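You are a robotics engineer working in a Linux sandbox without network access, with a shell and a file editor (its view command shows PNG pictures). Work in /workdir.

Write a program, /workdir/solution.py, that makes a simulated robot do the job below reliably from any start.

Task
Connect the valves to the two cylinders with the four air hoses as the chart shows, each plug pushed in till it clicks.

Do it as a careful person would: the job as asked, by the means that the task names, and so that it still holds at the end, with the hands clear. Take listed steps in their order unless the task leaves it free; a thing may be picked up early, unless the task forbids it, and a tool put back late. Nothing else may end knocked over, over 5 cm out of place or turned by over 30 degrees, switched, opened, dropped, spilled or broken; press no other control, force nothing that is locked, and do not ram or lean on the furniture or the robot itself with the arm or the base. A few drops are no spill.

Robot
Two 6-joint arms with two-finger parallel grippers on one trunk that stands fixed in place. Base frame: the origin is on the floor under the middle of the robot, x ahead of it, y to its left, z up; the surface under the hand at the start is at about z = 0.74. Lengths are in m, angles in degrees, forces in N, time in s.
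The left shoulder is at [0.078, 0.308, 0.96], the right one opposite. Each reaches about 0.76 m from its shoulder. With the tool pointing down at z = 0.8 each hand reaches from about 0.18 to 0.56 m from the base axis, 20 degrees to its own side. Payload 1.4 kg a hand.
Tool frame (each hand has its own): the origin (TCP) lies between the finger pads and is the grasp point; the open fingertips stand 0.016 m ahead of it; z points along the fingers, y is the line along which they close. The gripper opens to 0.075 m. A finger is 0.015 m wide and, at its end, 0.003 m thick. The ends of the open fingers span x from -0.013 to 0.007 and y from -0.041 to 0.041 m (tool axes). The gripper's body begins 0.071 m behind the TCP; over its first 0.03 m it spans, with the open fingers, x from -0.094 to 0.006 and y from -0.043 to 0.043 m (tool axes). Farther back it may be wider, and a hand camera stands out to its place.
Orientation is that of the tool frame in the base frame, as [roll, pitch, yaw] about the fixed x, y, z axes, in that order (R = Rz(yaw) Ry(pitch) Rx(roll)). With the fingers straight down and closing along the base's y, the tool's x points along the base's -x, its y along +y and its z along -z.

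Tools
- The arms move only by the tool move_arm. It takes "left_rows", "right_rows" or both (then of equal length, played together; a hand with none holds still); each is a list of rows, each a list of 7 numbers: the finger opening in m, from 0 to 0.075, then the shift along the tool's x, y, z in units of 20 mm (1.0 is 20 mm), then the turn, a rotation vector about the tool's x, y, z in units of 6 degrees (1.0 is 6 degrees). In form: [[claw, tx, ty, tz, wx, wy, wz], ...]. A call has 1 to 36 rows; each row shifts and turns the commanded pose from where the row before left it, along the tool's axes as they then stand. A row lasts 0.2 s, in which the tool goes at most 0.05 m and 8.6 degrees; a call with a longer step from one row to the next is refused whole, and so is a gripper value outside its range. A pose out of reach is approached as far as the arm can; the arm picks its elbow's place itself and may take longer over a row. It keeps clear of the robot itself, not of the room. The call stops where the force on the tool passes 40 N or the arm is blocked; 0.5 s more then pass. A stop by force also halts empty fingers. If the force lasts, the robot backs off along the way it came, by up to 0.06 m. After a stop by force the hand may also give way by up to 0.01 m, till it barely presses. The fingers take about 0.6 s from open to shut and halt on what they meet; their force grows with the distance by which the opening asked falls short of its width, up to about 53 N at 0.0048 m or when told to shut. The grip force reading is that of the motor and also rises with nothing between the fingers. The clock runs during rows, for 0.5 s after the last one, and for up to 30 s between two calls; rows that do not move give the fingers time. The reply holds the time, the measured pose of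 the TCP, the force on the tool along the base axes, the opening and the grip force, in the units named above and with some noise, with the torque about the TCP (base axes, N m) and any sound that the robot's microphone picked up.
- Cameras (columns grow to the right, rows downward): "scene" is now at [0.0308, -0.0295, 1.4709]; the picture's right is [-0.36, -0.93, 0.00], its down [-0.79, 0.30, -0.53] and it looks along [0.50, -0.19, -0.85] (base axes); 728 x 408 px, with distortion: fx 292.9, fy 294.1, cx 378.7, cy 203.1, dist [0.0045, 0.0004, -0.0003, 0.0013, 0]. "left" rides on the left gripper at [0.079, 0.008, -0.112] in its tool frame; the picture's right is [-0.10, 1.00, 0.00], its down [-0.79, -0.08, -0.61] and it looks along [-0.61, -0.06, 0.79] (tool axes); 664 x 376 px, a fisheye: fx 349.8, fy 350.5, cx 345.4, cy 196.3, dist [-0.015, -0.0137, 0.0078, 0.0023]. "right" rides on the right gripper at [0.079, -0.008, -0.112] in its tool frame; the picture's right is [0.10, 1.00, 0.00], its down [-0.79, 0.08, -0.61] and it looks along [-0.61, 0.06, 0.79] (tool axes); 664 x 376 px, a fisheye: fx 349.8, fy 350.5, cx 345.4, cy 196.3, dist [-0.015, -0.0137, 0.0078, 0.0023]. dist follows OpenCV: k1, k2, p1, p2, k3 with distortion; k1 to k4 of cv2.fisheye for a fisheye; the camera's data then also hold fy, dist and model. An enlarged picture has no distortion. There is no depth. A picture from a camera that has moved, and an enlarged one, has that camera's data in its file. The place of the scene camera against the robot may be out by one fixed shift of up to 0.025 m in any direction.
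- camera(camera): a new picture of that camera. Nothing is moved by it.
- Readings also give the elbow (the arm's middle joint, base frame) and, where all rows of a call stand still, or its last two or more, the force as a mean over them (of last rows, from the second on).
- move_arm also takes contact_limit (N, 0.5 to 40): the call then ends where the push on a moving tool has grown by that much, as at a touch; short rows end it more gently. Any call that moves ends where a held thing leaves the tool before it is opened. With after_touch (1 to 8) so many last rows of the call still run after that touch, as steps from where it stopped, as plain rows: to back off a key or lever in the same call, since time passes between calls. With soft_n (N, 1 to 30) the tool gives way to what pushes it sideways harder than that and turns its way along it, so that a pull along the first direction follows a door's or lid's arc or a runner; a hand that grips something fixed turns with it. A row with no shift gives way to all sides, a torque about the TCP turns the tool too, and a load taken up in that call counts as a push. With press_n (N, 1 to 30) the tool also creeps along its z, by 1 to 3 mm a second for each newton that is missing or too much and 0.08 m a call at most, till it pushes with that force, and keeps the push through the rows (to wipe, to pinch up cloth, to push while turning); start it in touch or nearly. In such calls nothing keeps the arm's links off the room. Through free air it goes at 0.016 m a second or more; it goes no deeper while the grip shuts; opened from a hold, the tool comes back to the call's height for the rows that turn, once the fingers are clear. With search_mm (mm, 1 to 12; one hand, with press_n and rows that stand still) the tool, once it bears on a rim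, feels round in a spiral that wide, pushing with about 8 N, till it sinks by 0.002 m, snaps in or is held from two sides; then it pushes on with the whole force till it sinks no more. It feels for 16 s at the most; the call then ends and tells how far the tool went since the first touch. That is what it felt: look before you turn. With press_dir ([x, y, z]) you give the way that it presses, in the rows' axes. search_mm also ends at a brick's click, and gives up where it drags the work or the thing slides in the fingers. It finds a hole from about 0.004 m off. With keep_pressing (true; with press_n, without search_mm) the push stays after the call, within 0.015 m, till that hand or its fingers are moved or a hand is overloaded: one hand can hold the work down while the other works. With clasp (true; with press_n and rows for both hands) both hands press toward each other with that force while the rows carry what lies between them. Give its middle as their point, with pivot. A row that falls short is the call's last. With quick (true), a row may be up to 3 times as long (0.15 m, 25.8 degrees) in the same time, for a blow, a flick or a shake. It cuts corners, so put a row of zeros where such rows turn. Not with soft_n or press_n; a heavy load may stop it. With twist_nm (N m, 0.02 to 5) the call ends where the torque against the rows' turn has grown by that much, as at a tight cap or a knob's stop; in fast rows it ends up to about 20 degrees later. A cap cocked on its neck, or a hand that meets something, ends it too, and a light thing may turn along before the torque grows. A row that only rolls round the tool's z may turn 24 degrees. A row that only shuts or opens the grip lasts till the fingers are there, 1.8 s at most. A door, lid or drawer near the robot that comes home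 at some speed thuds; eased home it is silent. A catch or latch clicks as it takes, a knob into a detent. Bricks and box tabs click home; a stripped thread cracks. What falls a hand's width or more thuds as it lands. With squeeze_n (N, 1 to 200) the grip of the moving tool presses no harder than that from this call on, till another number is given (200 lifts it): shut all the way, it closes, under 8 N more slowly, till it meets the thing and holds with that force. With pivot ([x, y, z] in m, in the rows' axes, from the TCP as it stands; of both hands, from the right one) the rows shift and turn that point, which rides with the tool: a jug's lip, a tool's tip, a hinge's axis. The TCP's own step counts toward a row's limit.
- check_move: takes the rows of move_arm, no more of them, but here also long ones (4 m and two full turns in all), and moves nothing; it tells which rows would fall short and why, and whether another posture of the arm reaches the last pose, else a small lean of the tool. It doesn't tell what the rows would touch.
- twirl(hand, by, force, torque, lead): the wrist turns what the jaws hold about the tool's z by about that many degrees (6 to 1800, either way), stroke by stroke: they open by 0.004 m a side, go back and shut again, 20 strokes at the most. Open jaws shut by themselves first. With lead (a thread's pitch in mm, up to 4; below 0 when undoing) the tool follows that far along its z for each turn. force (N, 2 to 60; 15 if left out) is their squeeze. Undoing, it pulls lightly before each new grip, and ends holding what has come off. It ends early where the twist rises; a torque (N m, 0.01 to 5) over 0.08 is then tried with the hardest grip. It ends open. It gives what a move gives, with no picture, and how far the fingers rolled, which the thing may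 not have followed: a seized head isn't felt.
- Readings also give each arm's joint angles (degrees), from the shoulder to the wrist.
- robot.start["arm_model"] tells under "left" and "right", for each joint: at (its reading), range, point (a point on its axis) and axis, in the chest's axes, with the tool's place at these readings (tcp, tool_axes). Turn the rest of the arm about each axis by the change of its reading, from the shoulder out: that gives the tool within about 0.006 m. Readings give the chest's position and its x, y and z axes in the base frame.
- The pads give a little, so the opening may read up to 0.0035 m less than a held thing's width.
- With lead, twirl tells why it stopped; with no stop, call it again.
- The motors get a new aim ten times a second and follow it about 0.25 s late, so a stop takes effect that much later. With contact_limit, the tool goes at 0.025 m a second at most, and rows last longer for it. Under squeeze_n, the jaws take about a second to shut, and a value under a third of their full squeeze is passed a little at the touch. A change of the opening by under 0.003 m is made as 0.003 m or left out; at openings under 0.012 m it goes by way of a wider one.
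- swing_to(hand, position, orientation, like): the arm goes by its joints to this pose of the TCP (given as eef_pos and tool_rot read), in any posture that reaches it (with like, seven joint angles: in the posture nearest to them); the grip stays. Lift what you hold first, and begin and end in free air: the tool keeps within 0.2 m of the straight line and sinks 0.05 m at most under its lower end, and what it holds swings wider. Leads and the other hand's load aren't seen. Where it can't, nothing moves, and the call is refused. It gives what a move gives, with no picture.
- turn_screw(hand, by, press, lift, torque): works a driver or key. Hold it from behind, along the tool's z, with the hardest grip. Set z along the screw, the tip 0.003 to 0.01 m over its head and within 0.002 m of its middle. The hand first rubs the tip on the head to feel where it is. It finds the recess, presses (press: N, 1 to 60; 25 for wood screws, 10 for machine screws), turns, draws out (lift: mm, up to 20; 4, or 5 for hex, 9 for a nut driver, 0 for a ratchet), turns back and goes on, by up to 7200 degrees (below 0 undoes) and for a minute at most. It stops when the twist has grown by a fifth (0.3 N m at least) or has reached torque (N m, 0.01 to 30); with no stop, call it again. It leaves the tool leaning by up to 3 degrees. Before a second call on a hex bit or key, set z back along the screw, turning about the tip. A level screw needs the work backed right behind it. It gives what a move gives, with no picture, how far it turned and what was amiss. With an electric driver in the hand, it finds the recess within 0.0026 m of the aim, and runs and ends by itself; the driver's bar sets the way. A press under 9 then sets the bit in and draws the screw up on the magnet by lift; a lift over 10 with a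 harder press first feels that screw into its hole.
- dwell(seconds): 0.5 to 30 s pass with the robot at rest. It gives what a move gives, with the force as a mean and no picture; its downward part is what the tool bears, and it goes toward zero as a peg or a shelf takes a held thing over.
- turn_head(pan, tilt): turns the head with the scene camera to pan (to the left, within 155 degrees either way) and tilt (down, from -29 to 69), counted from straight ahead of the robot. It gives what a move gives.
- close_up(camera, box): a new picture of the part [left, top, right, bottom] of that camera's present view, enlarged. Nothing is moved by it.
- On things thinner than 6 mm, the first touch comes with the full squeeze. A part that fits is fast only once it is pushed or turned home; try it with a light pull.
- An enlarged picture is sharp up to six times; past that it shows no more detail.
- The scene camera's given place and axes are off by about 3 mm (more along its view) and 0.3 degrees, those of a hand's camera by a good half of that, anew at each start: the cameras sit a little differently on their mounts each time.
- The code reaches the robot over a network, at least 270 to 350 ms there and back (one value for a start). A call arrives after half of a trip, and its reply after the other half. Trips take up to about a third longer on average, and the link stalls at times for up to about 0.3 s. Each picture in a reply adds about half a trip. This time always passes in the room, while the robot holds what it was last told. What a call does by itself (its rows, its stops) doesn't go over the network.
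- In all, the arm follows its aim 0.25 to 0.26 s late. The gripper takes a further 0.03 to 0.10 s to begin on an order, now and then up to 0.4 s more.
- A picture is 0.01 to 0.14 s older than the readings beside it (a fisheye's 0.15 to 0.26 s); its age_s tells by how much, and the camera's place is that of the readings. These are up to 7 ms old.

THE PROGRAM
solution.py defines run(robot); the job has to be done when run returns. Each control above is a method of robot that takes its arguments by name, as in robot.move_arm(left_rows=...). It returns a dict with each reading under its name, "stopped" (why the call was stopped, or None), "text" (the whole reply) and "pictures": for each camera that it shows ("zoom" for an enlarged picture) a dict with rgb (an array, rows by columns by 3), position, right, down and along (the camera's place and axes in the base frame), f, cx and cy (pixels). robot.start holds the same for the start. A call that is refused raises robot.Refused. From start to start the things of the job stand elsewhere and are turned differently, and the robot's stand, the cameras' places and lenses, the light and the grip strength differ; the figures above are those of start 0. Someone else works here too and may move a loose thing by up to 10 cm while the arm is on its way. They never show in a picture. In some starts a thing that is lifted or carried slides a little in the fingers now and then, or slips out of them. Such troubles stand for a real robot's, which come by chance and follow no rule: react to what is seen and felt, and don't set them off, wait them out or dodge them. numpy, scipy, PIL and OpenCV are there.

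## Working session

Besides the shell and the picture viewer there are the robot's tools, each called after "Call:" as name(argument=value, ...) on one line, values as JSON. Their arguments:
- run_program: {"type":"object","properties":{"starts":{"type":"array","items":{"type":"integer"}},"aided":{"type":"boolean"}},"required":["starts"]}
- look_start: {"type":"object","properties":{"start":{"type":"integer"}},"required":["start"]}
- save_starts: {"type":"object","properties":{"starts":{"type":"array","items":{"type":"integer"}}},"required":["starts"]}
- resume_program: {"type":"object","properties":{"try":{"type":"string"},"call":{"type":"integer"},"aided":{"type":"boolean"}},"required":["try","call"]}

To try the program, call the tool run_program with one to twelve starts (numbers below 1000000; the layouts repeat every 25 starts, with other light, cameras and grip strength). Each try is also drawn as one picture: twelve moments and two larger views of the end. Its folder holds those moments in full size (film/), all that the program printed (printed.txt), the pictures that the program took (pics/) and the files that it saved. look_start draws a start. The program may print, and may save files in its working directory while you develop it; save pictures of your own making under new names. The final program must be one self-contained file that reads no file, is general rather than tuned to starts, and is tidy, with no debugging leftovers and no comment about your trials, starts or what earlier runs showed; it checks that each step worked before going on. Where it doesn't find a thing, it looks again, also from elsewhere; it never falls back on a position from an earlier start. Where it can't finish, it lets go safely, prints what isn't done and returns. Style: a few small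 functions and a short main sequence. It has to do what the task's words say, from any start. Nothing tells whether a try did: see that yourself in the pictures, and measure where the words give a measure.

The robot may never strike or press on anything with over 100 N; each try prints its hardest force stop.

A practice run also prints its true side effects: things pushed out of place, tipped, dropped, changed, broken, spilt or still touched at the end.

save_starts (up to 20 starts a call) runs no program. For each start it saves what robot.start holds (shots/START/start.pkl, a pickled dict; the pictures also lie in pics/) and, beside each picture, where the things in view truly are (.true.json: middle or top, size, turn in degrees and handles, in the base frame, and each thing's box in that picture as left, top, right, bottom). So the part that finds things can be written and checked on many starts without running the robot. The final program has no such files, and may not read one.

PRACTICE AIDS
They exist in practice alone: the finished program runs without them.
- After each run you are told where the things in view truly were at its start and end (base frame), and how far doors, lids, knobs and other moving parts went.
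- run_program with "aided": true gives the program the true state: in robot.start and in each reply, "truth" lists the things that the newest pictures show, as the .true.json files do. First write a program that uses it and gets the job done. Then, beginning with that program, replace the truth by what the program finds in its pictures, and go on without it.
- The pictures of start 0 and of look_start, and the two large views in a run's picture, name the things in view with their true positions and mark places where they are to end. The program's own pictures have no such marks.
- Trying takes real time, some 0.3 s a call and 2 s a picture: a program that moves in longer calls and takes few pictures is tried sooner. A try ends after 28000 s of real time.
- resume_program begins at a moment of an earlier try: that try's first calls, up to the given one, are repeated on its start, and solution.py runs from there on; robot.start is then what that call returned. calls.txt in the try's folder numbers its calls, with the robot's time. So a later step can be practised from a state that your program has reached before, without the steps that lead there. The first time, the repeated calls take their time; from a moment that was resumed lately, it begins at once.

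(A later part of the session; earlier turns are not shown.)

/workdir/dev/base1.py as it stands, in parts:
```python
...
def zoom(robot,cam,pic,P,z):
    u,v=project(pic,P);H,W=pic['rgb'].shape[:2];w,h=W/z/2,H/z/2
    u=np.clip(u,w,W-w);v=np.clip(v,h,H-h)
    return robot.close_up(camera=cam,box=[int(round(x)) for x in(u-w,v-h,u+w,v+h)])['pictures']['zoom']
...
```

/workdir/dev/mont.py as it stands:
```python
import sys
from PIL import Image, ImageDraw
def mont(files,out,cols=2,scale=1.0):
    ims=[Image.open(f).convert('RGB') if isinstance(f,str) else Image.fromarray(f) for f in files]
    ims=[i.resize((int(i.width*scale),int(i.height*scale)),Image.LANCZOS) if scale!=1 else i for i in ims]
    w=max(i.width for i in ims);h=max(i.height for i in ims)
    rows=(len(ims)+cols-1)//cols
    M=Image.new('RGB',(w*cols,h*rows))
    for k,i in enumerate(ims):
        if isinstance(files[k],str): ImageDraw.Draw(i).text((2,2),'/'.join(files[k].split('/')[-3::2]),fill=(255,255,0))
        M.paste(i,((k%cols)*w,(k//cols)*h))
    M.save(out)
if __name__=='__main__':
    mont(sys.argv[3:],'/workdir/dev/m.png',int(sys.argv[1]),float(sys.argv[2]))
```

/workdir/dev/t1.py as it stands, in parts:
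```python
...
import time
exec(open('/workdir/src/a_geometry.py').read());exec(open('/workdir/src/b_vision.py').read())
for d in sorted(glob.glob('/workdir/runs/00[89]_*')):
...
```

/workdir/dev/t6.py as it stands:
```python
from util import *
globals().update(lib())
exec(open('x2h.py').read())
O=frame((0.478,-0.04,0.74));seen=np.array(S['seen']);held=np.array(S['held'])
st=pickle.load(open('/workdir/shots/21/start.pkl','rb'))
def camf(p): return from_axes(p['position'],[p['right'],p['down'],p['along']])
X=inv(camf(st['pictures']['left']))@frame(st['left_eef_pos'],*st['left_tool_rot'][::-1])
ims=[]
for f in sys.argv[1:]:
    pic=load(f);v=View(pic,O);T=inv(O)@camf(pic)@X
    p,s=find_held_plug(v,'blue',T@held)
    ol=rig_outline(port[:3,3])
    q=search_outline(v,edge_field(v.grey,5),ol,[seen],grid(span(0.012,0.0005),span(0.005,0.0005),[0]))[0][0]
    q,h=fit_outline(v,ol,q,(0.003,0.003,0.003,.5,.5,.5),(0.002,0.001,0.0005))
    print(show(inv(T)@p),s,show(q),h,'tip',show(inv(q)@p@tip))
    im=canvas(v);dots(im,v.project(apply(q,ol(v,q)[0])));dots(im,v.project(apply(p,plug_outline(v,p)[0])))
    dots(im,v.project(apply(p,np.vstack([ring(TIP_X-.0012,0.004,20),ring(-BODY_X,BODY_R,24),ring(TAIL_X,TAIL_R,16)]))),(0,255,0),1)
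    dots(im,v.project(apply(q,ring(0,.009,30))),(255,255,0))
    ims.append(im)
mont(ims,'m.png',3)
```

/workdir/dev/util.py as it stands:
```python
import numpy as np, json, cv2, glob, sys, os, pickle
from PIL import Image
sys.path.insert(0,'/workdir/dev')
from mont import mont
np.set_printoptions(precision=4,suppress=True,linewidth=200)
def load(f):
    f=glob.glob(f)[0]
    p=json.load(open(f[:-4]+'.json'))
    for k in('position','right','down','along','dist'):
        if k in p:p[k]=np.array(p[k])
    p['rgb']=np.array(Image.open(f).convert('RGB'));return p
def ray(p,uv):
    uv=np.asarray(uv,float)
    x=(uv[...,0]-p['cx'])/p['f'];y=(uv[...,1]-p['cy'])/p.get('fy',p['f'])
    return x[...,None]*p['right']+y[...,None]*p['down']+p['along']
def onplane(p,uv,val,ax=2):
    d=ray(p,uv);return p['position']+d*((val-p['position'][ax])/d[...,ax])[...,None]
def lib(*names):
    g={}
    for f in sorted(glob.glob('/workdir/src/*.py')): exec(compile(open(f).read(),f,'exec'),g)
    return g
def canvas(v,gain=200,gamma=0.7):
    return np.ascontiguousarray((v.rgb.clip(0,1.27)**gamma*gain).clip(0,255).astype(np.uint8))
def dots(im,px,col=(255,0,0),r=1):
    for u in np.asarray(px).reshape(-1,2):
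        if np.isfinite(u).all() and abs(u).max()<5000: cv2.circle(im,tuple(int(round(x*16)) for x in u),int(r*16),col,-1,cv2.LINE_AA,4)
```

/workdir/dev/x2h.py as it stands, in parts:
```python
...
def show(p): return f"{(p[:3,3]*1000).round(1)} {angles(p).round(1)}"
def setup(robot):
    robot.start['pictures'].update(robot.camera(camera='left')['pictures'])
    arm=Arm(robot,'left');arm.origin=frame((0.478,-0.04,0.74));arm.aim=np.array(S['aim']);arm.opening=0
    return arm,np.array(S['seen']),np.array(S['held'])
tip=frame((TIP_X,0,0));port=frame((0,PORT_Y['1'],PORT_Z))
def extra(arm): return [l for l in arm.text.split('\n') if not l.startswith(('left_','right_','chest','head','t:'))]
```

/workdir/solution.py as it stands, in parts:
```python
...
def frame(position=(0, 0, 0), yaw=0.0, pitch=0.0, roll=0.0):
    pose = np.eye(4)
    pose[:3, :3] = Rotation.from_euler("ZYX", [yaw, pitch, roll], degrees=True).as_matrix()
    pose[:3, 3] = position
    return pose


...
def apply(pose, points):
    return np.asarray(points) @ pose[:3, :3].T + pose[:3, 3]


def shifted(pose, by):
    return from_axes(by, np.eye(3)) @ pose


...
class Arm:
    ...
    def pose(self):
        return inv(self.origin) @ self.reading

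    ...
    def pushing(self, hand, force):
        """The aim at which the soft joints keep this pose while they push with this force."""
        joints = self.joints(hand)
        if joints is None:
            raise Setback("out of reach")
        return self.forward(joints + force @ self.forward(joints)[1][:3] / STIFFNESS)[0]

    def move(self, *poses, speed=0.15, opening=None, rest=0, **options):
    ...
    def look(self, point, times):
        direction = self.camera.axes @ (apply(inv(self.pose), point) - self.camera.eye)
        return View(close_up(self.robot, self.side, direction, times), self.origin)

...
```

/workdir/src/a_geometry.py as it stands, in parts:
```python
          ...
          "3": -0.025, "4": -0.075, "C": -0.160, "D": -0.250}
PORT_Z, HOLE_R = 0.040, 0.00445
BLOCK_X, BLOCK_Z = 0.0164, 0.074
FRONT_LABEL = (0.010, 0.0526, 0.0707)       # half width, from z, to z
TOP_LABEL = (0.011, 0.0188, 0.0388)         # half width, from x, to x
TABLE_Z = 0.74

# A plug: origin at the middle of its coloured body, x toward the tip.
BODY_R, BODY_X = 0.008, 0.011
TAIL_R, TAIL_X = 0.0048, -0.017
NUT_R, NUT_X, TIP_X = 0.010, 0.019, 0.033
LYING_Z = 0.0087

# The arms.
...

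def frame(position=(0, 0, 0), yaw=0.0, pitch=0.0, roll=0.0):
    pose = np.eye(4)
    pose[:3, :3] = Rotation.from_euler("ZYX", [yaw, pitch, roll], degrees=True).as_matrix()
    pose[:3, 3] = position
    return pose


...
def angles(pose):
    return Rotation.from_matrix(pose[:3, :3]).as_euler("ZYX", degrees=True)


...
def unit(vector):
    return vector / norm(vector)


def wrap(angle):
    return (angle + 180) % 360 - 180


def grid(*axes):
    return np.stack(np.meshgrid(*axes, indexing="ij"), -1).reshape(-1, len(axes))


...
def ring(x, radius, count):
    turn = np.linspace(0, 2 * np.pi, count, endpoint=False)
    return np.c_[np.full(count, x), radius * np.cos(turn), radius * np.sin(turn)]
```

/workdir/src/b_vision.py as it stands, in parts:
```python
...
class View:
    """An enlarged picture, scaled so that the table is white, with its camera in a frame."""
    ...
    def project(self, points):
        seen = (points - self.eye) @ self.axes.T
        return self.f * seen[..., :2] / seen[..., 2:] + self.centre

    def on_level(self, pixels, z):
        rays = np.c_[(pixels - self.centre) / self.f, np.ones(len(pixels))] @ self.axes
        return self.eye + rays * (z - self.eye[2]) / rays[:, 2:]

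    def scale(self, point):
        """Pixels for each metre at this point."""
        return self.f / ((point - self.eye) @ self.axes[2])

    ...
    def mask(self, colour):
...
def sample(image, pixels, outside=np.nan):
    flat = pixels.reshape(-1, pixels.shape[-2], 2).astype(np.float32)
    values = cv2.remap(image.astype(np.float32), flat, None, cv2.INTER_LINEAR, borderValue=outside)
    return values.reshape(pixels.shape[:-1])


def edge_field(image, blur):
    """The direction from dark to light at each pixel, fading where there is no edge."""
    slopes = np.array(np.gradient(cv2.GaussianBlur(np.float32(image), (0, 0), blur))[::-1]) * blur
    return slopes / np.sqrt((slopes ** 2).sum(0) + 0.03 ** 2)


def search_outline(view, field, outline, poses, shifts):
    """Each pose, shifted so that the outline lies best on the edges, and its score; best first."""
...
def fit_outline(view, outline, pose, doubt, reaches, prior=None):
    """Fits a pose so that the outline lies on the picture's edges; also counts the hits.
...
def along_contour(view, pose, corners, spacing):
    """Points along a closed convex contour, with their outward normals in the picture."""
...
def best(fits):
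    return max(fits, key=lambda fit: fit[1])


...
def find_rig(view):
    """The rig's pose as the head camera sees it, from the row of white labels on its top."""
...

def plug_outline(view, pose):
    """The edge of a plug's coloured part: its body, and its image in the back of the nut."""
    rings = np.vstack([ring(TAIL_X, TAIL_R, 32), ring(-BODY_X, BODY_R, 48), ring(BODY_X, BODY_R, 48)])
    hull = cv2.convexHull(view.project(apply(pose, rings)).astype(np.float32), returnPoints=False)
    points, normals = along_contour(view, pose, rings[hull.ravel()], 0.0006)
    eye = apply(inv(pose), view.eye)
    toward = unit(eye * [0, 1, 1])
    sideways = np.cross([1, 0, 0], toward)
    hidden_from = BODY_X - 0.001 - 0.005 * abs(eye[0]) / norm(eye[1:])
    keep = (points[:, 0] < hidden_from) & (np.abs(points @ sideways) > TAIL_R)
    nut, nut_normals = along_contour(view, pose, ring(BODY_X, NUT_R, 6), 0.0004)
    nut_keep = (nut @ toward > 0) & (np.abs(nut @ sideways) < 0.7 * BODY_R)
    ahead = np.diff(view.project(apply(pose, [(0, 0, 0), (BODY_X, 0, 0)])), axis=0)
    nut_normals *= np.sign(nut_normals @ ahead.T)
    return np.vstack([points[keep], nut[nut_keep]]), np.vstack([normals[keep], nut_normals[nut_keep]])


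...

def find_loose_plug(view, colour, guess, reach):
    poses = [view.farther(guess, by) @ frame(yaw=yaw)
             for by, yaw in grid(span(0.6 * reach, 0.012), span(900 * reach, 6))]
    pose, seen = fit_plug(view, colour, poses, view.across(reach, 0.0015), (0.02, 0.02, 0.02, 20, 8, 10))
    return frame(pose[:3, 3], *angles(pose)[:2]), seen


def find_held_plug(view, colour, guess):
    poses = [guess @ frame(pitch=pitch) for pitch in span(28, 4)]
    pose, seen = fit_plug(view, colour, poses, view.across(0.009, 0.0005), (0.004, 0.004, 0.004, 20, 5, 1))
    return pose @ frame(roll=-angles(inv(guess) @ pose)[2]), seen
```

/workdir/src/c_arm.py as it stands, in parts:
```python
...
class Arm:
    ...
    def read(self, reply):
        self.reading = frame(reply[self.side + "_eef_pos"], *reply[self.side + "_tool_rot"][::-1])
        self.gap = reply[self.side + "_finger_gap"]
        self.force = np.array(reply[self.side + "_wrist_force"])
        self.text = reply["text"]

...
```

Call:
resume_program(try="017_start21", call=53, aided=true)

```text
start 21: the program crashed; ended at 85 s after 12 calls; force stops 0; side effects: blue hose a is still touched; picture: runs/021_start21/film.png
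truly, at the start (base frame, m): blue air hose middle [0.555, 0.345, 0.744]; blue hose plug middle [0.395, 0.258, 0.749], turned 142.0 degrees; blue hose plug middle [0.737, 0.329, 0.749], turned -118.0 degrees; black air hose middle [0.604, -0.348, 0.744]; black hose plug middle [0.433, -0.286, 0.749], turned 47.0 degrees; black hose plug middle [0.782, -0.306, 0.749], turned -53.0 degrees; yellow air hose middle [0.549, 0.432, 0.744]; yellow hose plug middle [0.382, 0.359, 0.749], turned 137.0 degrees; yellow hose plug middle [0.728, 0.4, 0.749], turned -123.0 degrees; red air hose middle [0.508, -0.408, 0.744]; red hose plug middle [0.358, -0.305, 0.749], turned 32.0 degrees; red hose plug middle [0.69, -0.412, 0.749], turned -68.0 degrees
truly, at the end (base frame, m): blue air hose middle [0.365, 0.138, 0.756]; blue hose plug middle [0.458, 0.035, 0.782], turned -91.0 degrees; blue hose plug middle [0.451, 0.263, 0.749], turned -72.0 degrees; black air hose middle [0.604, -0.348, 0.744]; black hose plug middle [0.433, -0.286, 0.749], turned 47.0 degrees; black hose plug middle [0.782, -0.306, 0.749], turned -53.0 degrees; yellow air hose middle [0.549, 0.432, 0.744]; yellow hose plug middle [0.382, 0.359, 0.749], turned 137.0 degrees; yellow hose plug middle [0.728, 0.4, 0.749], turned -123.0 degrees; red air hose middle [0.508, -0.408, 0.744]; red hose plug middle [0.358, -0.305, 0.749], turned 32.0 degrees; red hose plug middle [0.69, -0.412, 0.749], turned -68.0 degrees; hose chart middle [0.753, -0.029, 0.873], turned -107.0 degrees
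0 [ 6.5  1.9 -0.7] [-0.7 -3.2  0.6] [-3.2  1.7  0.1] 0.0144 []
    ([0.456, 0.035, 0.782], 90)
3 [8.9 1.7 0.3] [-0.6 -3.4  0.4] [-2.3 -1.7  1.7] 0.0144 []
    ([0.457, 0.035, 0.782], 90)
6 [10.5  2.1 -0. ] [-0.5 -4.   0.2] [-9.5  1.1  0.7] 0.0144 []
    ([0.458, 0.035, 0.782], 91)
9 [14.9  2.1  0.8] [-0.1 -4.6 -0.1] [-7.6 -1.3  0.4] 0.0144 []
    ([0.461, 0.035, 0.782], 91)
12 [16.5  1.9  0.5] [-0.1 -4.8 -0.2] [-13.2   1.    0.4] 0.0144 []
    ([0.462, 0.035, 0.782], 91)
Traceback (most recent call last):
  File "solution.py", line 467, in run
    for f in(3,6,9,12,14): arm.move(F(f),speed=0.05);rep(f)
                           ~~~~~~~~^^^^^^^^^^^^^^^^^
  File "solution.py", line 421, in move
    raise Setback(f"the {self.side} arm stopped: {reply['stopped'] or 'out of reach'}")
<run_path>.Setback: the left arm stopped: stopped in row 2 (left hand): the arm was blocked; the commanded pose is now the measured one
```

```bash
cd /workdir && cat > dev/x2.py <<'EOF'
def run(robot):
    arm,seen,held=setup(robot)
    base=shifted(inv(arm.origin)@arm.aim,(0.020,0,-0.003))
    base=base@held@tip@frame(pitch=-4)@inv(held@tip)
    def rep(k):
        print(k,show(inv(seen)@arm.pose@held@tip),arm.force,arm.gap,extra(arm)[1:])
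        print('   ',[(t['centre'],t['tilt']) for t in robot.camera(camera='left')['truth'] if t['name']=='blue hose plug'][0])
    arm.move(shifted(base,(-0.02,0,0)),base,speed=0.02);rep(0)
    F=lambda f: arm.pushing(base,np.array([f,0,0]))
    for f in(12,15,18,21,24):
        arm.move(F(9),speed=0.05)
        goal=F(f);goal[0,3]=F(9)[0,3]
        try: arm.move(goal,speed=0.012,rest=20,press_n=f,press_dir=(F(9)[0,:3]).tolist())
        except Setback as e: print(e)
        print(arm.text[:180].split('\n'));rep(f)
        if 'click' in arm.text: break
    arm.look(apply(arm.pose@held,(0.03,0,0.005)),3.6)
EOF
cat src/*.py dev/x2h.py dev/x2.py > solution.py
```

```text
(no output)
```

Call:
resume_program(try="017_start21", call=53, aided=true)

```text
start 21: the program ran to its end; ended at 128 s after 19 calls; force stops 0; side effects: blue hose a is still touched; picture: runs/022_start21/film.png
truly, at the start (base frame, m): blue air hose middle [0.555, 0.345, 0.744]; blue hose plug middle [0.395, 0.258, 0.749], turned 142.0 degrees; blue hose plug middle [0.737, 0.329, 0.749], turned -118.0 degrees; black air hose middle [0.604, -0.348, 0.744]; black hose plug middle [0.433, -0.286, 0.749], turned 47.0 degrees; black hose plug middle [0.782, -0.306, 0.749], turned -53.0 degrees; yellow air hose middle [0.549, 0.432, 0.744]; yellow hose plug middle [0.382, 0.359, 0.749], turned 137.0 degrees; yellow hose plug middle [0.728, 0.4, 0.749], turned -123.0 degrees; red air hose middle [0.508, -0.408, 0.744]; red hose plug middle [0.358, -0.305, 0.749], turned 32.0 degrees; red hose plug middle [0.69, -0.412, 0.749], turned -68.0 degrees
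truly, at the end (base frame, m): blue air hose middle [0.369, 0.137, 0.754]; blue hose plug middle [0.467, 0.035, 0.781], turned -91.0 degrees; blue hose plug middle [0.448, 0.269, 0.749], turned -67.0 degrees; black air hose middle [0.604, -0.348, 0.744]; black hose plug middle [0.433, -0.286, 0.749], turned 47.0 degrees; black hose plug middle [0.782, -0.306, 0.749], turned -53.0 degrees; yellow air hose middle [0.549, 0.432, 0.744]; yellow hose plug middle [0.382, 0.359, 0.749], turned 137.0 degrees; yellow hose plug middle [0.728, 0.4, 0.749], turned -123.0 degrees; red air hose middle [0.508, -0.408, 0.744]; red hose plug middle [0.358, -0.305, 0.749], turned 32.0 degrees; red hose plug middle [0.69, -0.412, 0.749], turned -68.0 degrees; hose chart middle [0.753, -0.029, 0.873], turned -107.0 degrees
 [-0.5 -3.   0.5] [-2.1  1.2 -0.6] 0.0144 []
    ([0.456, 0.035, 0.782], 90)
['t: 83.2', 'left_eef_pos: [0.4617, 0.0447, 0.7858]', 'left_tool_rot: [177.1, 20.9, 175.0]', 'left_wrist_force: [-14.9, 0.6, 1.1]', 'left_mean force: [-15.0, 1.06, -0.11]', 'left_torque: [-0.03, 0.']
12 [16.8  2.3  1.1] [-0.4 -2.9 -0.2] [-14.9   0.6   1.1] 0.0144 []
    ([0.462, 0.035, 0.782], 89)
the left arm stopped: stopped in row 32 (left hand): the arm was blocked; the commanded pose is now the measured one
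['t: 92.8', 'left_eef_pos: [0.4556, 0.0452, 0.7877]', 'left_tool_rot: [177.3, 17.0, 174.3]', 'left_wrist_force: [-1.0, -0.7, -2.5]', 'left_mean force: [-19.23, 0.96, 1.25]', 'left_torque: [0.03, 0.']
15 [9.9 1.8 0.1] [-1.3  0.9 -0.2] [-1.  -0.7 -2.5] 0.0144 ['stops so far: 1', 'stopped in row 32 (left hand): the arm was blocked; the commanded pose is now the measured one']
    ([0.459, 0.035, 0.783], 87)
the left arm stopped: stopped in row 36 (left hand): the arm was blocked; the commanded pose is now the measured one
['t: 104.2', 'left_eef_pos: [0.4623, 0.0453, 0.7858]', 'left_tool_rot: [178.1, 19.2, 175.0]', 'left_wrist_force: [-1.1, 0.8, -1.2]', 'left_mean force: [-22.05, 1.37, -1.82]', 'left_torque: [0.01, 0']
18 [17.1  2.4 -0. ] [-0.8 -1.2 -1.1] [-1.1  0.8 -1.2] 0.0144 ['heard: snap', 'stops so far: 2', 'stopped in row 36 (left hand): the arm was blocked; the commanded pose is now the measured one']
    ([0.467, 0.035, 0.782], 89)
the left arm stopped: stopped in row 36 (left hand): the arm was blocked; the commanded pose is now the measured one
['t: 115.5', 'left_eef_pos: [0.4621, 0.0452, 0.7845]', 'left_tool_rot: [178.7, 20.6, 175.3]', 'left_wrist_force: [0.0, 0.7, -1.3]', 'left_mean force: [-18.26, -2.17, -1.75]', 'left_torque: [-0.03, ']
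21 [17.2  2.2 -0.4] [-0.7 -2.6 -1.6] [ 0.   0.7 -1.3] 0.0144 ['stops so far: 3', 'stopped in row 36 (left hand): the arm was blocked; the commanded pose is now the measured one']
    ([0.467, 0.035, 0.782], 90)
the left arm stopped: stopped in row 36 (left hand): the arm was blocked; the commanded pose is now the measured one
['t: 126.6', 'left_eef_pos: [0.4618, 0.0449, 0.7826]', 'left_tool_rot: [179.3, 23.3, 175.9]', 'left_wrist_force: [-1.4, 0.6, -2.5]', 'left_mean force: [-16.47, -3.21, -4.86]', 'left_torque: [0.04, ']
24 [17.4  2.  -0.5] [-0.2 -5.3 -2.3] [-1.4  0.6 -2.5] 0.0144 ['stops so far: 4', 'stopped in row 36 (left hand): the arm was blocked; the commanded pose is now the measured one']
    ([0.467, 0.035, 0.781], 92)
```

```bash
cd /workdir && cat > dev/x2.py <<'EOF'
def run(robot):
    arm,seen,held=setup(robot)
    base=shifted(inv(arm.origin)@arm.aim,(0.020,0,-0.003))
    base=base@held@tip@frame(pitch=-4)@inv(held@tip)
    def rep(k):
        print(k,show(inv(seen)@arm.pose@held@tip),arm.force,arm.gap,extra(arm)[1:])
        print('   ',[(t['centre'],t['tilt']) for t in robot.camera(camera='left')['truth'] if t['name']=='blue hose plug'][0])
    arm.move(shifted(base,(-0.02,0,0)),base,speed=0.02);rep(0)
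    F=lambda f: arm.pushing(shifted(base,(0.008,0,0)),np.array([f,0,0]))
    for f in(14,18,21,24,27):
        try: arm.move(*[F(f*k) for k in(.25,.5,.75,1,1,1,1,1,.75,.5,.25,0)],speed=0.08,soft_n=30)
        except Setback as e: print(e)
        print(arm.text[:180].split('\n'));rep(f)
        if 'snap' in arm.text: break
    for f in (-2,-4,-6,0):
        arm.move(F(f),speed=0.04,rest=2);rep(f)
EOF
cat src/*.py dev/x2h.py dev/x2.py > solution.py
```

```text
(no output)
```

Call:
resume_program(try="017_start21", call=53, aided=true)

```text
start 21: the program ran to its end; ended at 103 s after 17 calls; force stops 0; side effects: blue hose a is still touched; picture: runs/023_start21/film.png
truly, at the start (base frame, m): blue air hose middle [0.555, 0.345, 0.744]; blue hose plug middle [0.395, 0.258, 0.749], turned 142.0 degrees; blue hose plug middle [0.737, 0.329, 0.749], turned -118.0 degrees; black air hose middle [0.604, -0.348, 0.744]; black hose plug middle [0.433, -0.286, 0.749], turned 47.0 degrees; black hose plug middle [0.782, -0.306, 0.749], turned -53.0 degrees; yellow air hose middle [0.549, 0.432, 0.744]; yellow hose plug middle [0.382, 0.359, 0.749], turned 137.0 degrees; yellow hose plug middle [0.728, 0.4, 0.749], turned -123.0 degrees; red air hose middle [0.508, -0.408, 0.744]; red hose plug middle [0.358, -0.305, 0.749], turned 32.0 degrees; red hose plug middle [0.69, -0.412, 0.749], turned -68.0 degrees
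truly, at the end (base frame, m): blue air hose middle [0.369, 0.136, 0.756]; blue hose plug middle [0.467, 0.035, 0.782], turned -91.0 degrees; blue hose plug middle [0.448, 0.267, 0.749], turned -68.0 degrees; black air hose middle [0.604, -0.348, 0.744]; black hose plug middle [0.433, -0.286, 0.749], turned 47.0 degrees; black hose plug middle [0.782, -0.306, 0.749], turned -53.0 degrees; yellow air hose middle [0.549, 0.432, 0.744]; yellow hose plug middle [0.382, 0.359, 0.749], turned 137.0 degrees; yellow hose plug middle [0.728, 0.4, 0.749], turned -123.0 degrees; red air hose middle [0.508, -0.408, 0.744]; red hose plug middle [0.358, -0.305, 0.749], turned 32.0 degrees; red hose plug middle [0.69, -0.412, 0.749], turned -68.0 degrees; hose chart middle [0.753, -0.029, 0.873], turned -107.0 degrees
0 [ 6.4  1.8 -0.4] [-0.5 -3.   0.5] [-2.1  1.2 -0.6] 0.0144 []
    ([0.456, 0.035, 0.782], 90)
['t: 80.0', 'left_eef_pos: [0.4577, 0.0442, 0.7851]', 'left_tool_rot: [176.8, 20.3, 174.3]', 'left_wrist_force: [-1.9, 0.6, 3.0]', 'left_torque: [-0.02, -0.02, 0.0]', 'left_finger_gap: 0.0144', 'left_']
14 [12.8  1.1 -0.1] [-1.  -2.4  0.2] [-1.9  0.6  3. ] 0.0144 []
    ([0.462, 0.035, 0.782], 89)
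['t: 86.9', 'left_eef_pos: [0.4586, 0.045, 0.7858]', 'left_tool_rot: [176.9, 20.2, 174.4]', 'left_wrist_force: [-0.8, -0.4, 1.5]', 'left_torque: [-0.01, -0.06, 0.04]', 'left_finger_gap: 0.0144', 'left']
18 [13.6  2.   0.5] [-0.9 -2.3  0.1] [-0.8 -0.4  1.5] 0.0144 []
    ([0.463, 0.035, 0.782], 89)
['t: 93.8', 'left_eef_pos: [0.4628, 0.0449, 0.7849]', 'left_tool_rot: [177.3, 20.9, 175.2]', 'left_wrist_force: [0.8, -2.0, 0.8]', 'left_torque: [0.02, -0.02, 0.07]', 'left_finger_gap: 0.0144', 'left_']
21 [17.9  2.5  0.3] [-0.3 -2.9 -0.4] [ 0.8 -2.   0.8] 0.0144 ['heard: snap']
    ([0.467, 0.035, 0.782], 90)
-2 [16.   0.2  0.2] [-0.7 -2.8 -0.2] [ 1.9 -0.6 -0.7] 0.0144 []
    ([0.467, 0.035, 0.782], 90)
-4 [14.9  0.1 -0.1] [-0.7 -2.8 -0.2] [ 2.8 -0.7  2.2] 0.0144 []
    ([0.467, 0.035, 0.782], 90)
-6 [13.4  0.3 -0.7] [-0.9 -2.3 -0. ] [ 4.1  1.4 -1. ] 0.0144 []
    ([0.467, 0.035, 0.782], 90)
0 [17.6  2.1  0.2] [-0.4 -3.1  0. ] [-1.9 -0.3  1.3] 0.0144 []
    ([0.467, 0.035, 0.782], 90)
```

```bash
cd /workdir
python3 - <<'EOF'
s=open('/workdir/src/b_vision.py').read()
i=s.index('def plug_outline');j=s.index('def find_loose_plug')
s=s[:i]+'''def facing(view, pose):
    """In a plug's frame: the ways toward the camera and sideways, and the view's slant."""
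    eye = apply(inv(pose), view.eye)
    toward = unit(eye * [0, 1, 1])
    return toward, np.cross([1, 0, 0], toward), eye[0] / norm(eye[1:])


def near_arc(view, pose, corners, half_width):
    toward, sideways, _ = facing(view, pose)
    points, normals = along_contour(view, pose, corners, 0.0004)
    keep = (points @ toward > 0) & (np.abs(points @ sideways) < half_width)
    ahead = np.diff(view.project(apply(pose, [(0, 0, 0), (BODY_X, 0, 0)])), axis=0)
    return points[keep], (normals * np.sign(normals @ ahead.T))[keep]


def joined(parts):
    return tuple(np.vstack(each) for each in zip(*parts))


def colour_outline(view, pose):
    """The edge of a plug's coloured part: its body, and its image in the back of the nut."""
    rings = np.vstack([ring(TAIL_X, TAIL_R, 32), ring(-BODY_X, BODY_R, 48), ring(BODY_X, BODY_R, 48)])
    hull = cv2.convexHull(view.project(apply(pose, rings)).astype(np.float32), returnPoints=False)
    points, normals = along_contour(view, pose, rings[hull.ravel()], 0.0006)
    _, sideways, slant = facing(view, pose)
    keep = (points[:, 0] < BODY_X - 0.001 - 0.005 * abs(slant)) & (np.abs(points @ sideways) > TAIL_R)
    return joined([(points[keep], normals[keep]), near_arc(view, pose, ring(BODY_X, NUT_R, 6), 0.0065)])


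def plug_outline(view, pose):
    """That edge, and those of cone, nut and tip, which may be light on either side."""
    slant = facing(view, pose)[2]
    arcs = [(ring(-BODY_X, BODY_R, 48), 0.0065), (ring(NUT_X, NUT_R, 6), 0.0065)]
    arcs += [(ring(TAIL_X, TAIL_R, 32), 0.0045)] * int(slant < 0)
    arcs += [(ring(TIP_X - 0.0012, STEM_R, 32), 0.002)] * int(-2.1 < slant < -1)
    points, normals = joined(near_arc(view, pose, *arc) for arc in arcs)
    return joined([colour_outline(view, pose), (points, normals), (points, -normals)])


def fit_plug(view, colour, poses, shifts, doubt):
    """The plug's pose near one of these shifted poses, and how many edge points bear it out."""
    field = edge_field(-0.1 * view.mask(colour), 0.001 * view.scale(poses[0][:3, 3]))
    return best(
        fit_outline(view, plug_outline, pose @ frame(roll=roll), doubt, (0.0015, 0.001, 0.001, 0.0006, 0.0004))
        for pose, _ in search_outline(view, field, colour_outline, poses, shifts)[:3] for roll in (-20, 0, 20))


'''+s[j:]
s=s.replace("(0.004, 0.004, 0.004, 20, 5, 1)","(0.005, 0.005, 0.005, 30, 10, 1.5)")
open('/workdir/src/b_vision.py','w').write(s)
s=open('/workdir/src/a_geometry.py').read()
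s=s.replace("NUT_R, NUT_X, TIP_X = 0.010, 0.019, 0.033","NUT_R, NUT_X = 0.010, 0.019\nSTEM_R, TIP_X = 0.004, 0.033")
s=s.replace("0.040, 0.00445","0.042, 0.00445").replace("0.0164, 0.074","0.0164, 0.076").replace("0.0526, 0.0707","0.0546, 0.0727")
open('/workdir/src/a_geometry.py','w').write(s)
EOF
cd dev;python3 t6.py ../runs/017_start21/pics/0{37,43,57}_zoom.png ../runs/019_start21/pics/0{76,83}_zoom.png ../runs/014_start21/pics/053_zoom.png; cp m.png m0.png;  python3 t2.py | head -7
```

```text
[-0.8  0.8 11.8] [-179.6  -24.3  179.9] 123.52893199321313 [ 0.6 83.3 30.8] [-3.6  3.7  3.3] 88.09751878778087 tip [-38.3  -6.3  35.2] [ 3.6 -4.1 -3.6]
[1.1 0.9 9.1] [-179.1  -25.1  179.7] 114.312440984809 [ 4.4 83.3 32.6] [-3.1  3.7  3.2] 102.23050447087385 tip [-20.8  -0.6  -2.9] [-0.4  2.7  0.4]
[1.1 0.9 9.2] [-179.6  -25.1  179.8] 128.14379361027798 [ 4.2 83.4 33.8] [-3.2  3.6  3.1] 96.39231547715193 tip [-9.  -0.1 -0.7] [-0.4  4.  -0.2]
[ 0.5  0.9 10. ] [-179.8  -24.8  179.9] 120.19189969154348 [ 9.3 82.9 33.3] [-3.5  3.2  3.2] 47.22676856302048 tip [0.7 1.4 0.8] [-0.6  4.4 -0.1]
[ 0.3  0.9 10.2] [-179.9  -24.6  179.9] 130.58650201842786 [ 9.2 84.1 35. ] [-3.2  3.2  2.8] 55.52736693201425 tip [ 7.7  0.4 -0.3] [-0.4  3.3 -0.1]
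[ 4.   1.9 13.6] [-176.3  -24.7  178.6] 132.81752632785796 [-7.3 77.4 34.2] [-3.3  3.2  2.9] 0.0 tip [-162.9  -23.9  -40. ] [-100.9   -2.9    4.1]
008 135.5810933728363 [ 1.2619 -2.8664 -3.5855] [136.7069   1.8689   0.    ] 0.47475171089172363 5392.780965474314
029 115.63548099602681 [ -3.6461   6.0772 -10.5226] [-131.8758   -0.9889   -0.    ] 0.4456803798675537 5292.504431820684
049 142.84816876618183 [ 3.6403  3.3135 -8.1067] [-104.2311   -0.8981    0.    ] 0.46910619735717773 5701.563152400093
053 133.42155294174907 [ 0.3169  0.3863 -3.144 ] [-104.1649   -0.6218   -0.    ] 0.3335549831390381 11778.958158079324
[0.0041 0.0019 0.0135] [-176.3272  -24.7425  178.2129]
062 87.6431431693333 [3.0448 2.4265 0.3424] [-0.9932 29.3582 -0.    ] 0.32393527030944824 12344.511153514057
[0.0039 0.0022 0.0064] [-178.0558  -54.7679  179.0692]
```

View /workdir/dev/m0.png

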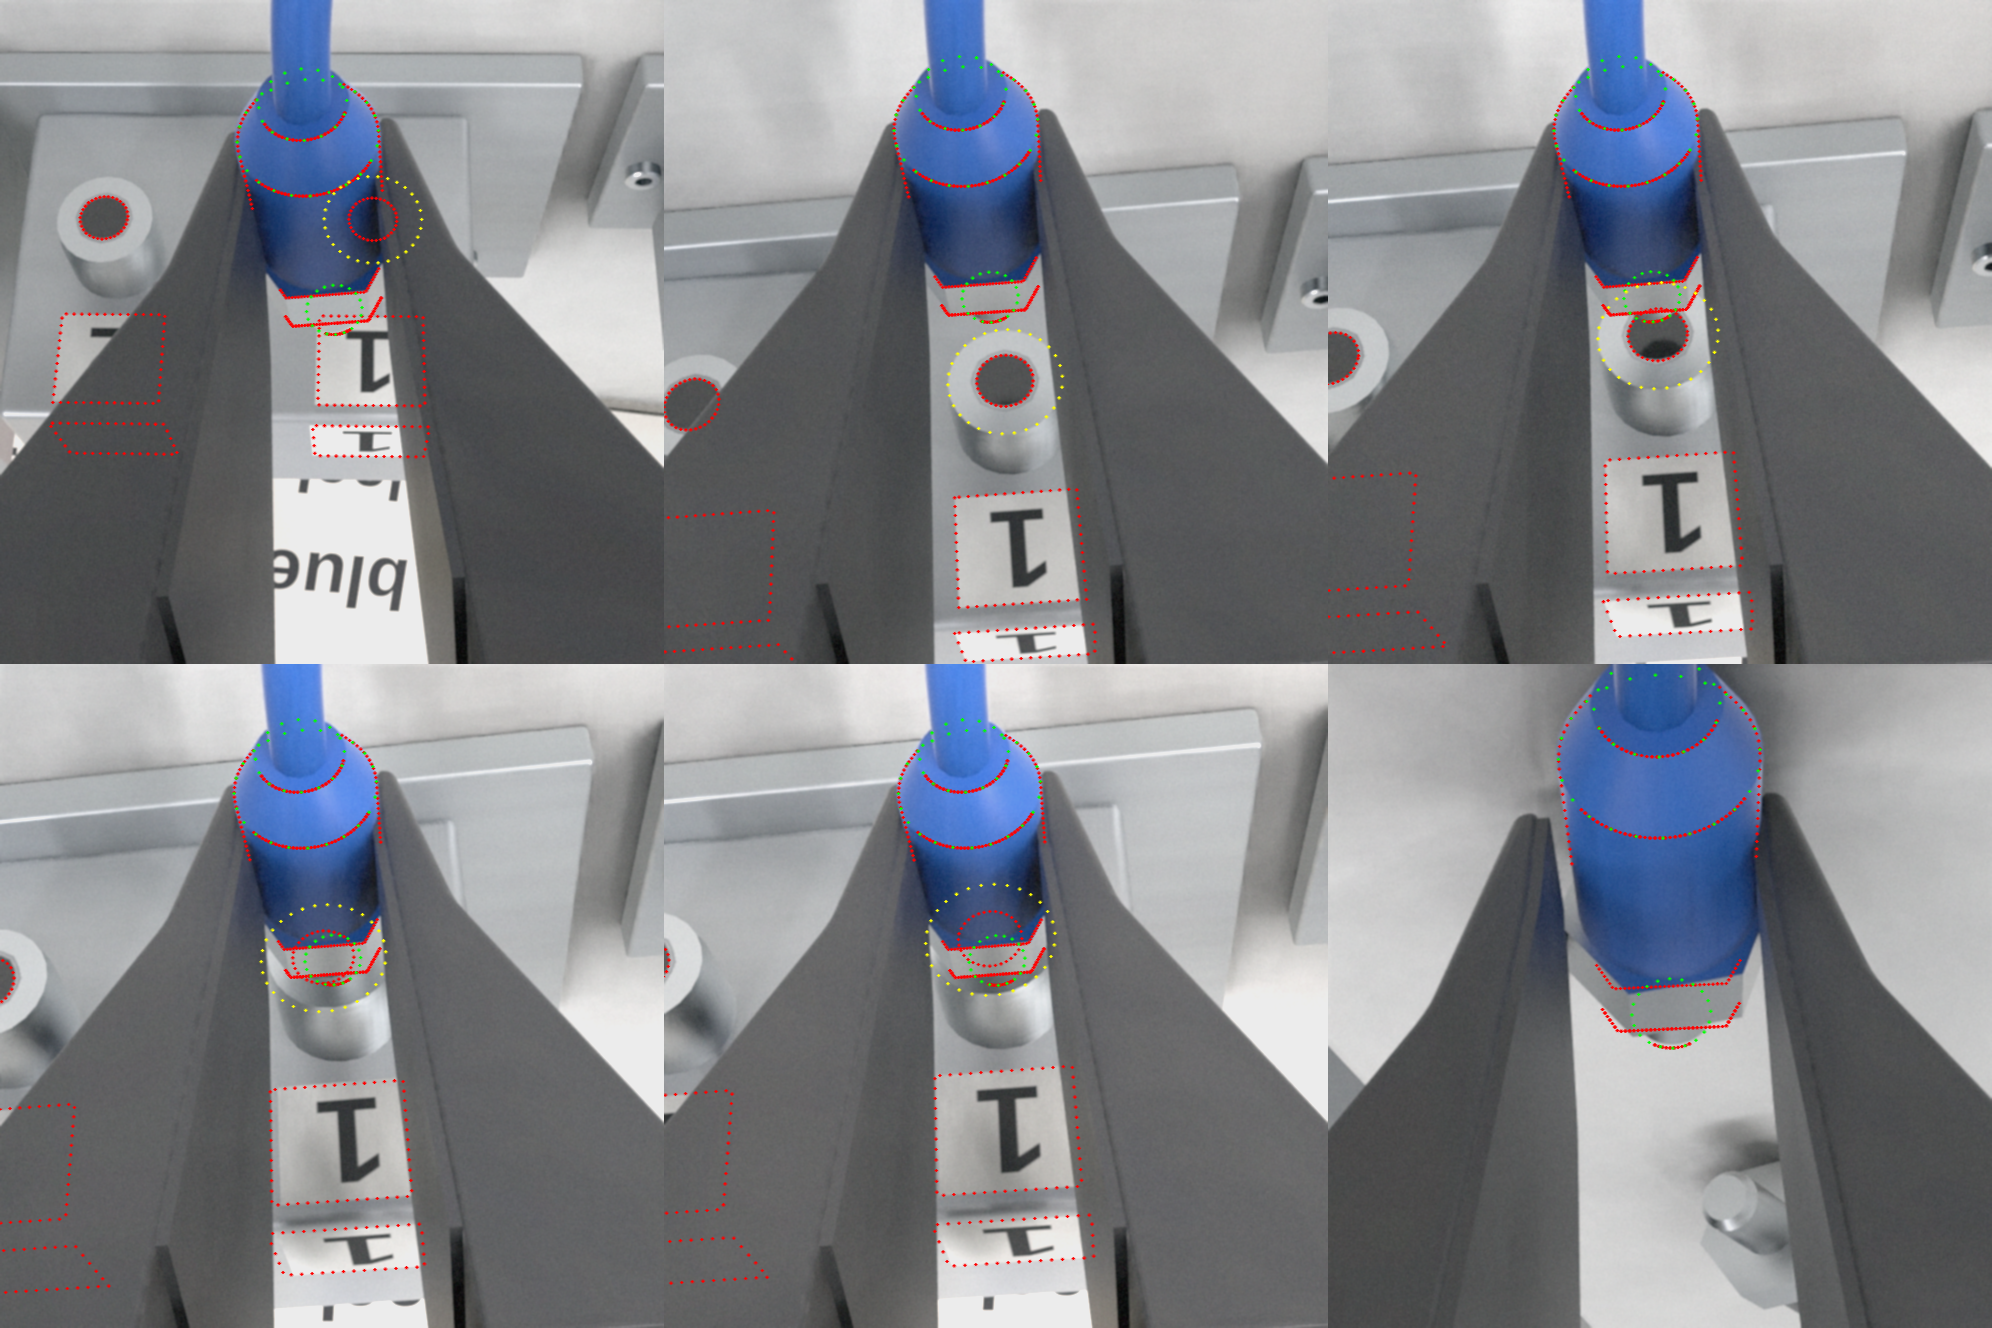

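```bash
cd /workdir && cat > src/d_table.py <<'EOF'
# ---------------------------------------------------------------- seeing the table

def from_above(views):
    """Joins pictures from the head camera into one that looks straight down, a pixel a mm."""
    eye, width, height = views[0].eye, 1400, 460
    above = {"position": eye, "right": (0, -1, 0), "down": (-1, 0, 0), "along": (0, 0, -1),
             "f": 1000 * eye[2], "cx": width / 2 - 1000 * eye[1], "cy": 160 - 1000 * eye[0]}
    pixels = grid(np.arange(height), np.arange(width))[:, ::-1]
    points = View({**above, "rgb": np.ones((1, 1, 3))}).on_level(pixels, 0).reshape(height, width, 3)
    layers = np.array([np.dstack([sample(view.rgb[..., k], view.project(points)) for k in range(3)])
                       for view in views])
    return View({**above, "rgb": 200 * np.nansum(layers, 0) / np.isfinite(layers).sum(0).clip(1)})


def larger_than(mask, area):
    labels, _ = ndimage.label(mask, np.ones((3, 3)))
    return mask & (np.bincount(labels.ravel()) > area)[labels]


def filled_hull(shape, pixels):
    return cv2.fillConvexPoly(np.zeros(shape, np.uint8), cv2.convexHull(np.int32(pixels)), 1) > 0


class Table:
    """The hoses on the table, in the rig's frame, as the head camera sees them."""

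    def __init__(self, views):
        self.view = view = from_above(views)
        shape = view.grey.shape
        top = filled_hull(shape, np.argwhere(larger_than(view.grey > 0.75, 50000))[:, ::-1])
        for box in RIG_BOXES:
            top &= ~filled_hull(shape, view.project(grid(*box)))
        self.top = ndimage.binary_erosion(top, iterations=4)
        self.hoses = {colour: larger_than(view.mask(colour) & self.top, 90) for colour in COLOURS}

    def points(self, mask):
        return self.view.on_level(np.argwhere(mask)[:, ::-1], HOSE_R)

    def plugs(self, colour):
        view, found = self.view, []
        field = edge_field(-0.1 * self.hoses[colour], 1.2)
        labels, count = ndimage.label(ndimage.distance_transform_edt(self.hoses[colour]) > 5.5)
        for label in range(1, count + 1):
            places = view.on_level(np.argwhere(labels == label)[:, ::-1], LYING_Z)
            poses = [frame(places.mean(0), yaw) for yaw in range(0, 360, 5)]
            found.append(search_outline(view, field, colour_outline, poses, places - places.mean(0))[0])
        return found


EOF
python3 - <<'EOF'
s=open('/workdir/src/a_geometry.py').read()
s=s.replace("TABLE_Z = 0.74\n","""RIG_BOXES = np.array([[(0.005, 0.100), (-0.285, 0.300), (0.000, 0.010)],     # base plates
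                      [(0.016, 0.100), (-0.267, 0.282), (0.000, 0.078)],     # cylinders, valves
                      [(0.000, 0.020), (-0.260, 0.275), (0.032, 0.052)],     # ports
                      [(0.025, 0.057), (-0.322, 0.337), (0.026, 0.058)]])    # rods and knobs
TABLE_Z = 0.74
""").replace("LYING_Z = 0.0087\n",'LYING_Z, HOSE_R = 0.0087, 0.003\nCOLOURS = ("blue", "black", "yellow", "red")\n')
open('/workdir/src/a_geometry.py','w').write(s)
EOF
cd dev; cat > t7.py <<'EOF'
from util import *
import time
globals().update(lib())
ims=[];C={}
if os.path.exists('rigs.pkl'):C=pickle.load(open('rigs.pkl','rb'))
for d in sorted(glob.glob('/workdir/runs/00[89]_*'),key=lambda d:int(d.split('start')[1])):
    f=sorted(glob.glob(d+'/pics/*zoom.png'))
    if d not in C:C[d]=find_rig(View(load(f[0])))[0]
    rig=C[d];t=time.time()
    T=Table([View(load(g),rig) for g in f[1:3]]);im=canvas(T.view);im[~T.top]//=2
    tr=json.load(open(d+'/truth.json'));out=''
    for c,col in zip(COLOURS,[(0,0,255),(0,255,0),(255,255,0),(255,0,0)]):
        im[T.hoses[c]]=col
        near=min([x for x in tr if x['name']==c+' hose plug'],key=lambda x:x['centre'][0])
        P=frame(near['centre'],near['yaw']+90)@frame((-0.008,0,0))
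        out+=' |'+c[:3]
        for p,s in T.plugs(c):
            e=(p[:2,3]+[0.478,rig[1,3]]-P[:2,3])*1000
            out+=f" {s:.2f}({e[0]:.0f},{e[1]:.0f},{wrap(angles(p)[0]-angles(P)[0]):.0f})" if norm(e)<40 else f" !{s:.2f}"
            a,b=T.view.project(apply(p,[(0,0,0),(0.035,0,0)])).astype(int);cv2.line(im,a,b,(255,0,255),2)
    print(d[-2:],out,round(time.time()-t,1));ims.append(im)
mont(ims,'m.png',3,0.47);pickle.dump(C,open('rigs.pkl','wb'))
EOF
python3 t7.py
```

```text
t0  |blu 0.70(0,12,1) |bla 0.67(2,10,4) |yel 0.72(0,12,-2) |red 0.61(2,11,1) 0.9
t1  |blu 0.33(12,14,177) 0.72(1,5,2) |bla 0.65(3,4,-1) |yel 0.72(1,4,0) |red !0.23 0.61(2,2,-1) 1.0
t2  |blu 0.73(2,6,2) |bla 0.69(1,6,2) |yel 0.72(1,7,3) |red 0.8
t3  |blu 0.33(10,1,-180) 0.70(-1,-9,0) |bla !0.44 0.62(3,-11,1) |yel 0.68(2,-7,1) |red 0.63(2,-11,0) 1.3
t4  |blu 0.72(0,6,-2) |bla !0.31 0.68(1,6,2) |yel 0.70(1,7,0) |red 0.65(2,6,-3) 0.9
t5  |blu 0.71(1,-17,-1) |bla !0.45 0.67(2,-19,1) |yel 0.72(2,-16,2) |red 0.66(2,-19,-2) 1.0
t6  |blu 0.70(1,10,2) |bla !0.50 0.69(1,10,-2) |yel 0.70(2,11,0) |red 0.62(1,9,4) 0.9
t7  |blu 0.73(1,8,3) |bla 0.61(2,4,3) |yel 0.72(2,7,2) |red 0.65(2,5,2) 0.9
t8  |blu 0.70(2,-2,-1) |bla 0.69(1,-4,1) |yel 0.71(1,-2,0) |red 0.61(2,-5,4) 0.9
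t9  |blu 0.70(1,-9,1) |bla 0.68(2,-9,-1) |yel 0.71(1,-7,-2) |red 0.68(2,-9,-2) 0.8
10  |blu 0.65(1,-8,-4) |bla !0.36 0.36(11,-19,-178) 0.63(2,-9,-3) |yel 0.70(2,-9,1) |red 0.67(2,-10,-1) 1.0
11  |blu 0.66(1,0,-2) |bla !0.22 !0.44 !0.21 0.70(2,-1,-4) |yel 0.74(1,-0,-1) |red 0.68(1,-1,2) 1.3
12  |blu 0.71(1,6,0) |bla !0.49 0.71(1,6,0) |yel 0.72(1,7,0) |red 0.68(2,6,3) 1.1
13  |blu 0.70(1,-5,-3) |bla !0.50 !0.48 0.69(2,-6,-3) |yel 0.72(1,-5,-1) |red 0.64(2,-6,-1) 1.1
14  |blu 0.71(1,4,0) |bla !0.56 0.35(10,-7,-174) 0.69(2,4,1) |yel 0.71(1,6,-1) |red 0.66(2,4,2) 1.1
15  |blu 0.71(1,-16,0) |bla !0.46 !0.48 0.53(4,-17,4) |yel 0.71(-0,-17,3) |red 0.61(2,-17,-3) 1.4
16  |blu 0.66(2,2,3) |bla !0.50 0.36(12,-8,176) 0.58(2,-1,1) |yel 0.68(2,3,-1) |red 0.64(2,-0,0) 1.2
17  |blu 0.68(0,-0,-1) |bla 0.59(2,-2,1) |yel 0.66(1,0,-4) |red 0.64(1,-1,2) 0.9
18  |blu 0.70(1,5,-3) |bla 0.65(2,4,0) |yel 0.73(2,4,-1) |red 0.62(2,3,1) 0.9
19  |blu 0.72(1,-0,-2) |bla 0.62(3,-1,2) |yel 0.73(2,-0,-1) |red 0.68(1,-1,0) 0.9
20  |blu 0.69(1,14,-1) |bla !0.35 !0.31 0.63(3,12,0) |yel 0.71(1,15,2) |red 0.65(2,13,-1) 1.1
22  |blu 0.71(1,-14,-1) |bla !0.50 !0.25 0.68(1,-15,-1) |yel 0.71(1,-13,1) |red 0.69(1,-14,-1) 1.5
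23  |blu 0.73(0,-7,-2) |bla 0.70(2,-9,-1) |yel 0.69(0,-7,-1) |red 0.35(11,-18,-180) 0.63(2,-9,0) 1.0
24  |blu 0.70(1,3,3) |bla 0.68(1,2,-3) |yel 0.71(-0,2,2) |red 0.59(3,2,0) 0.9
```

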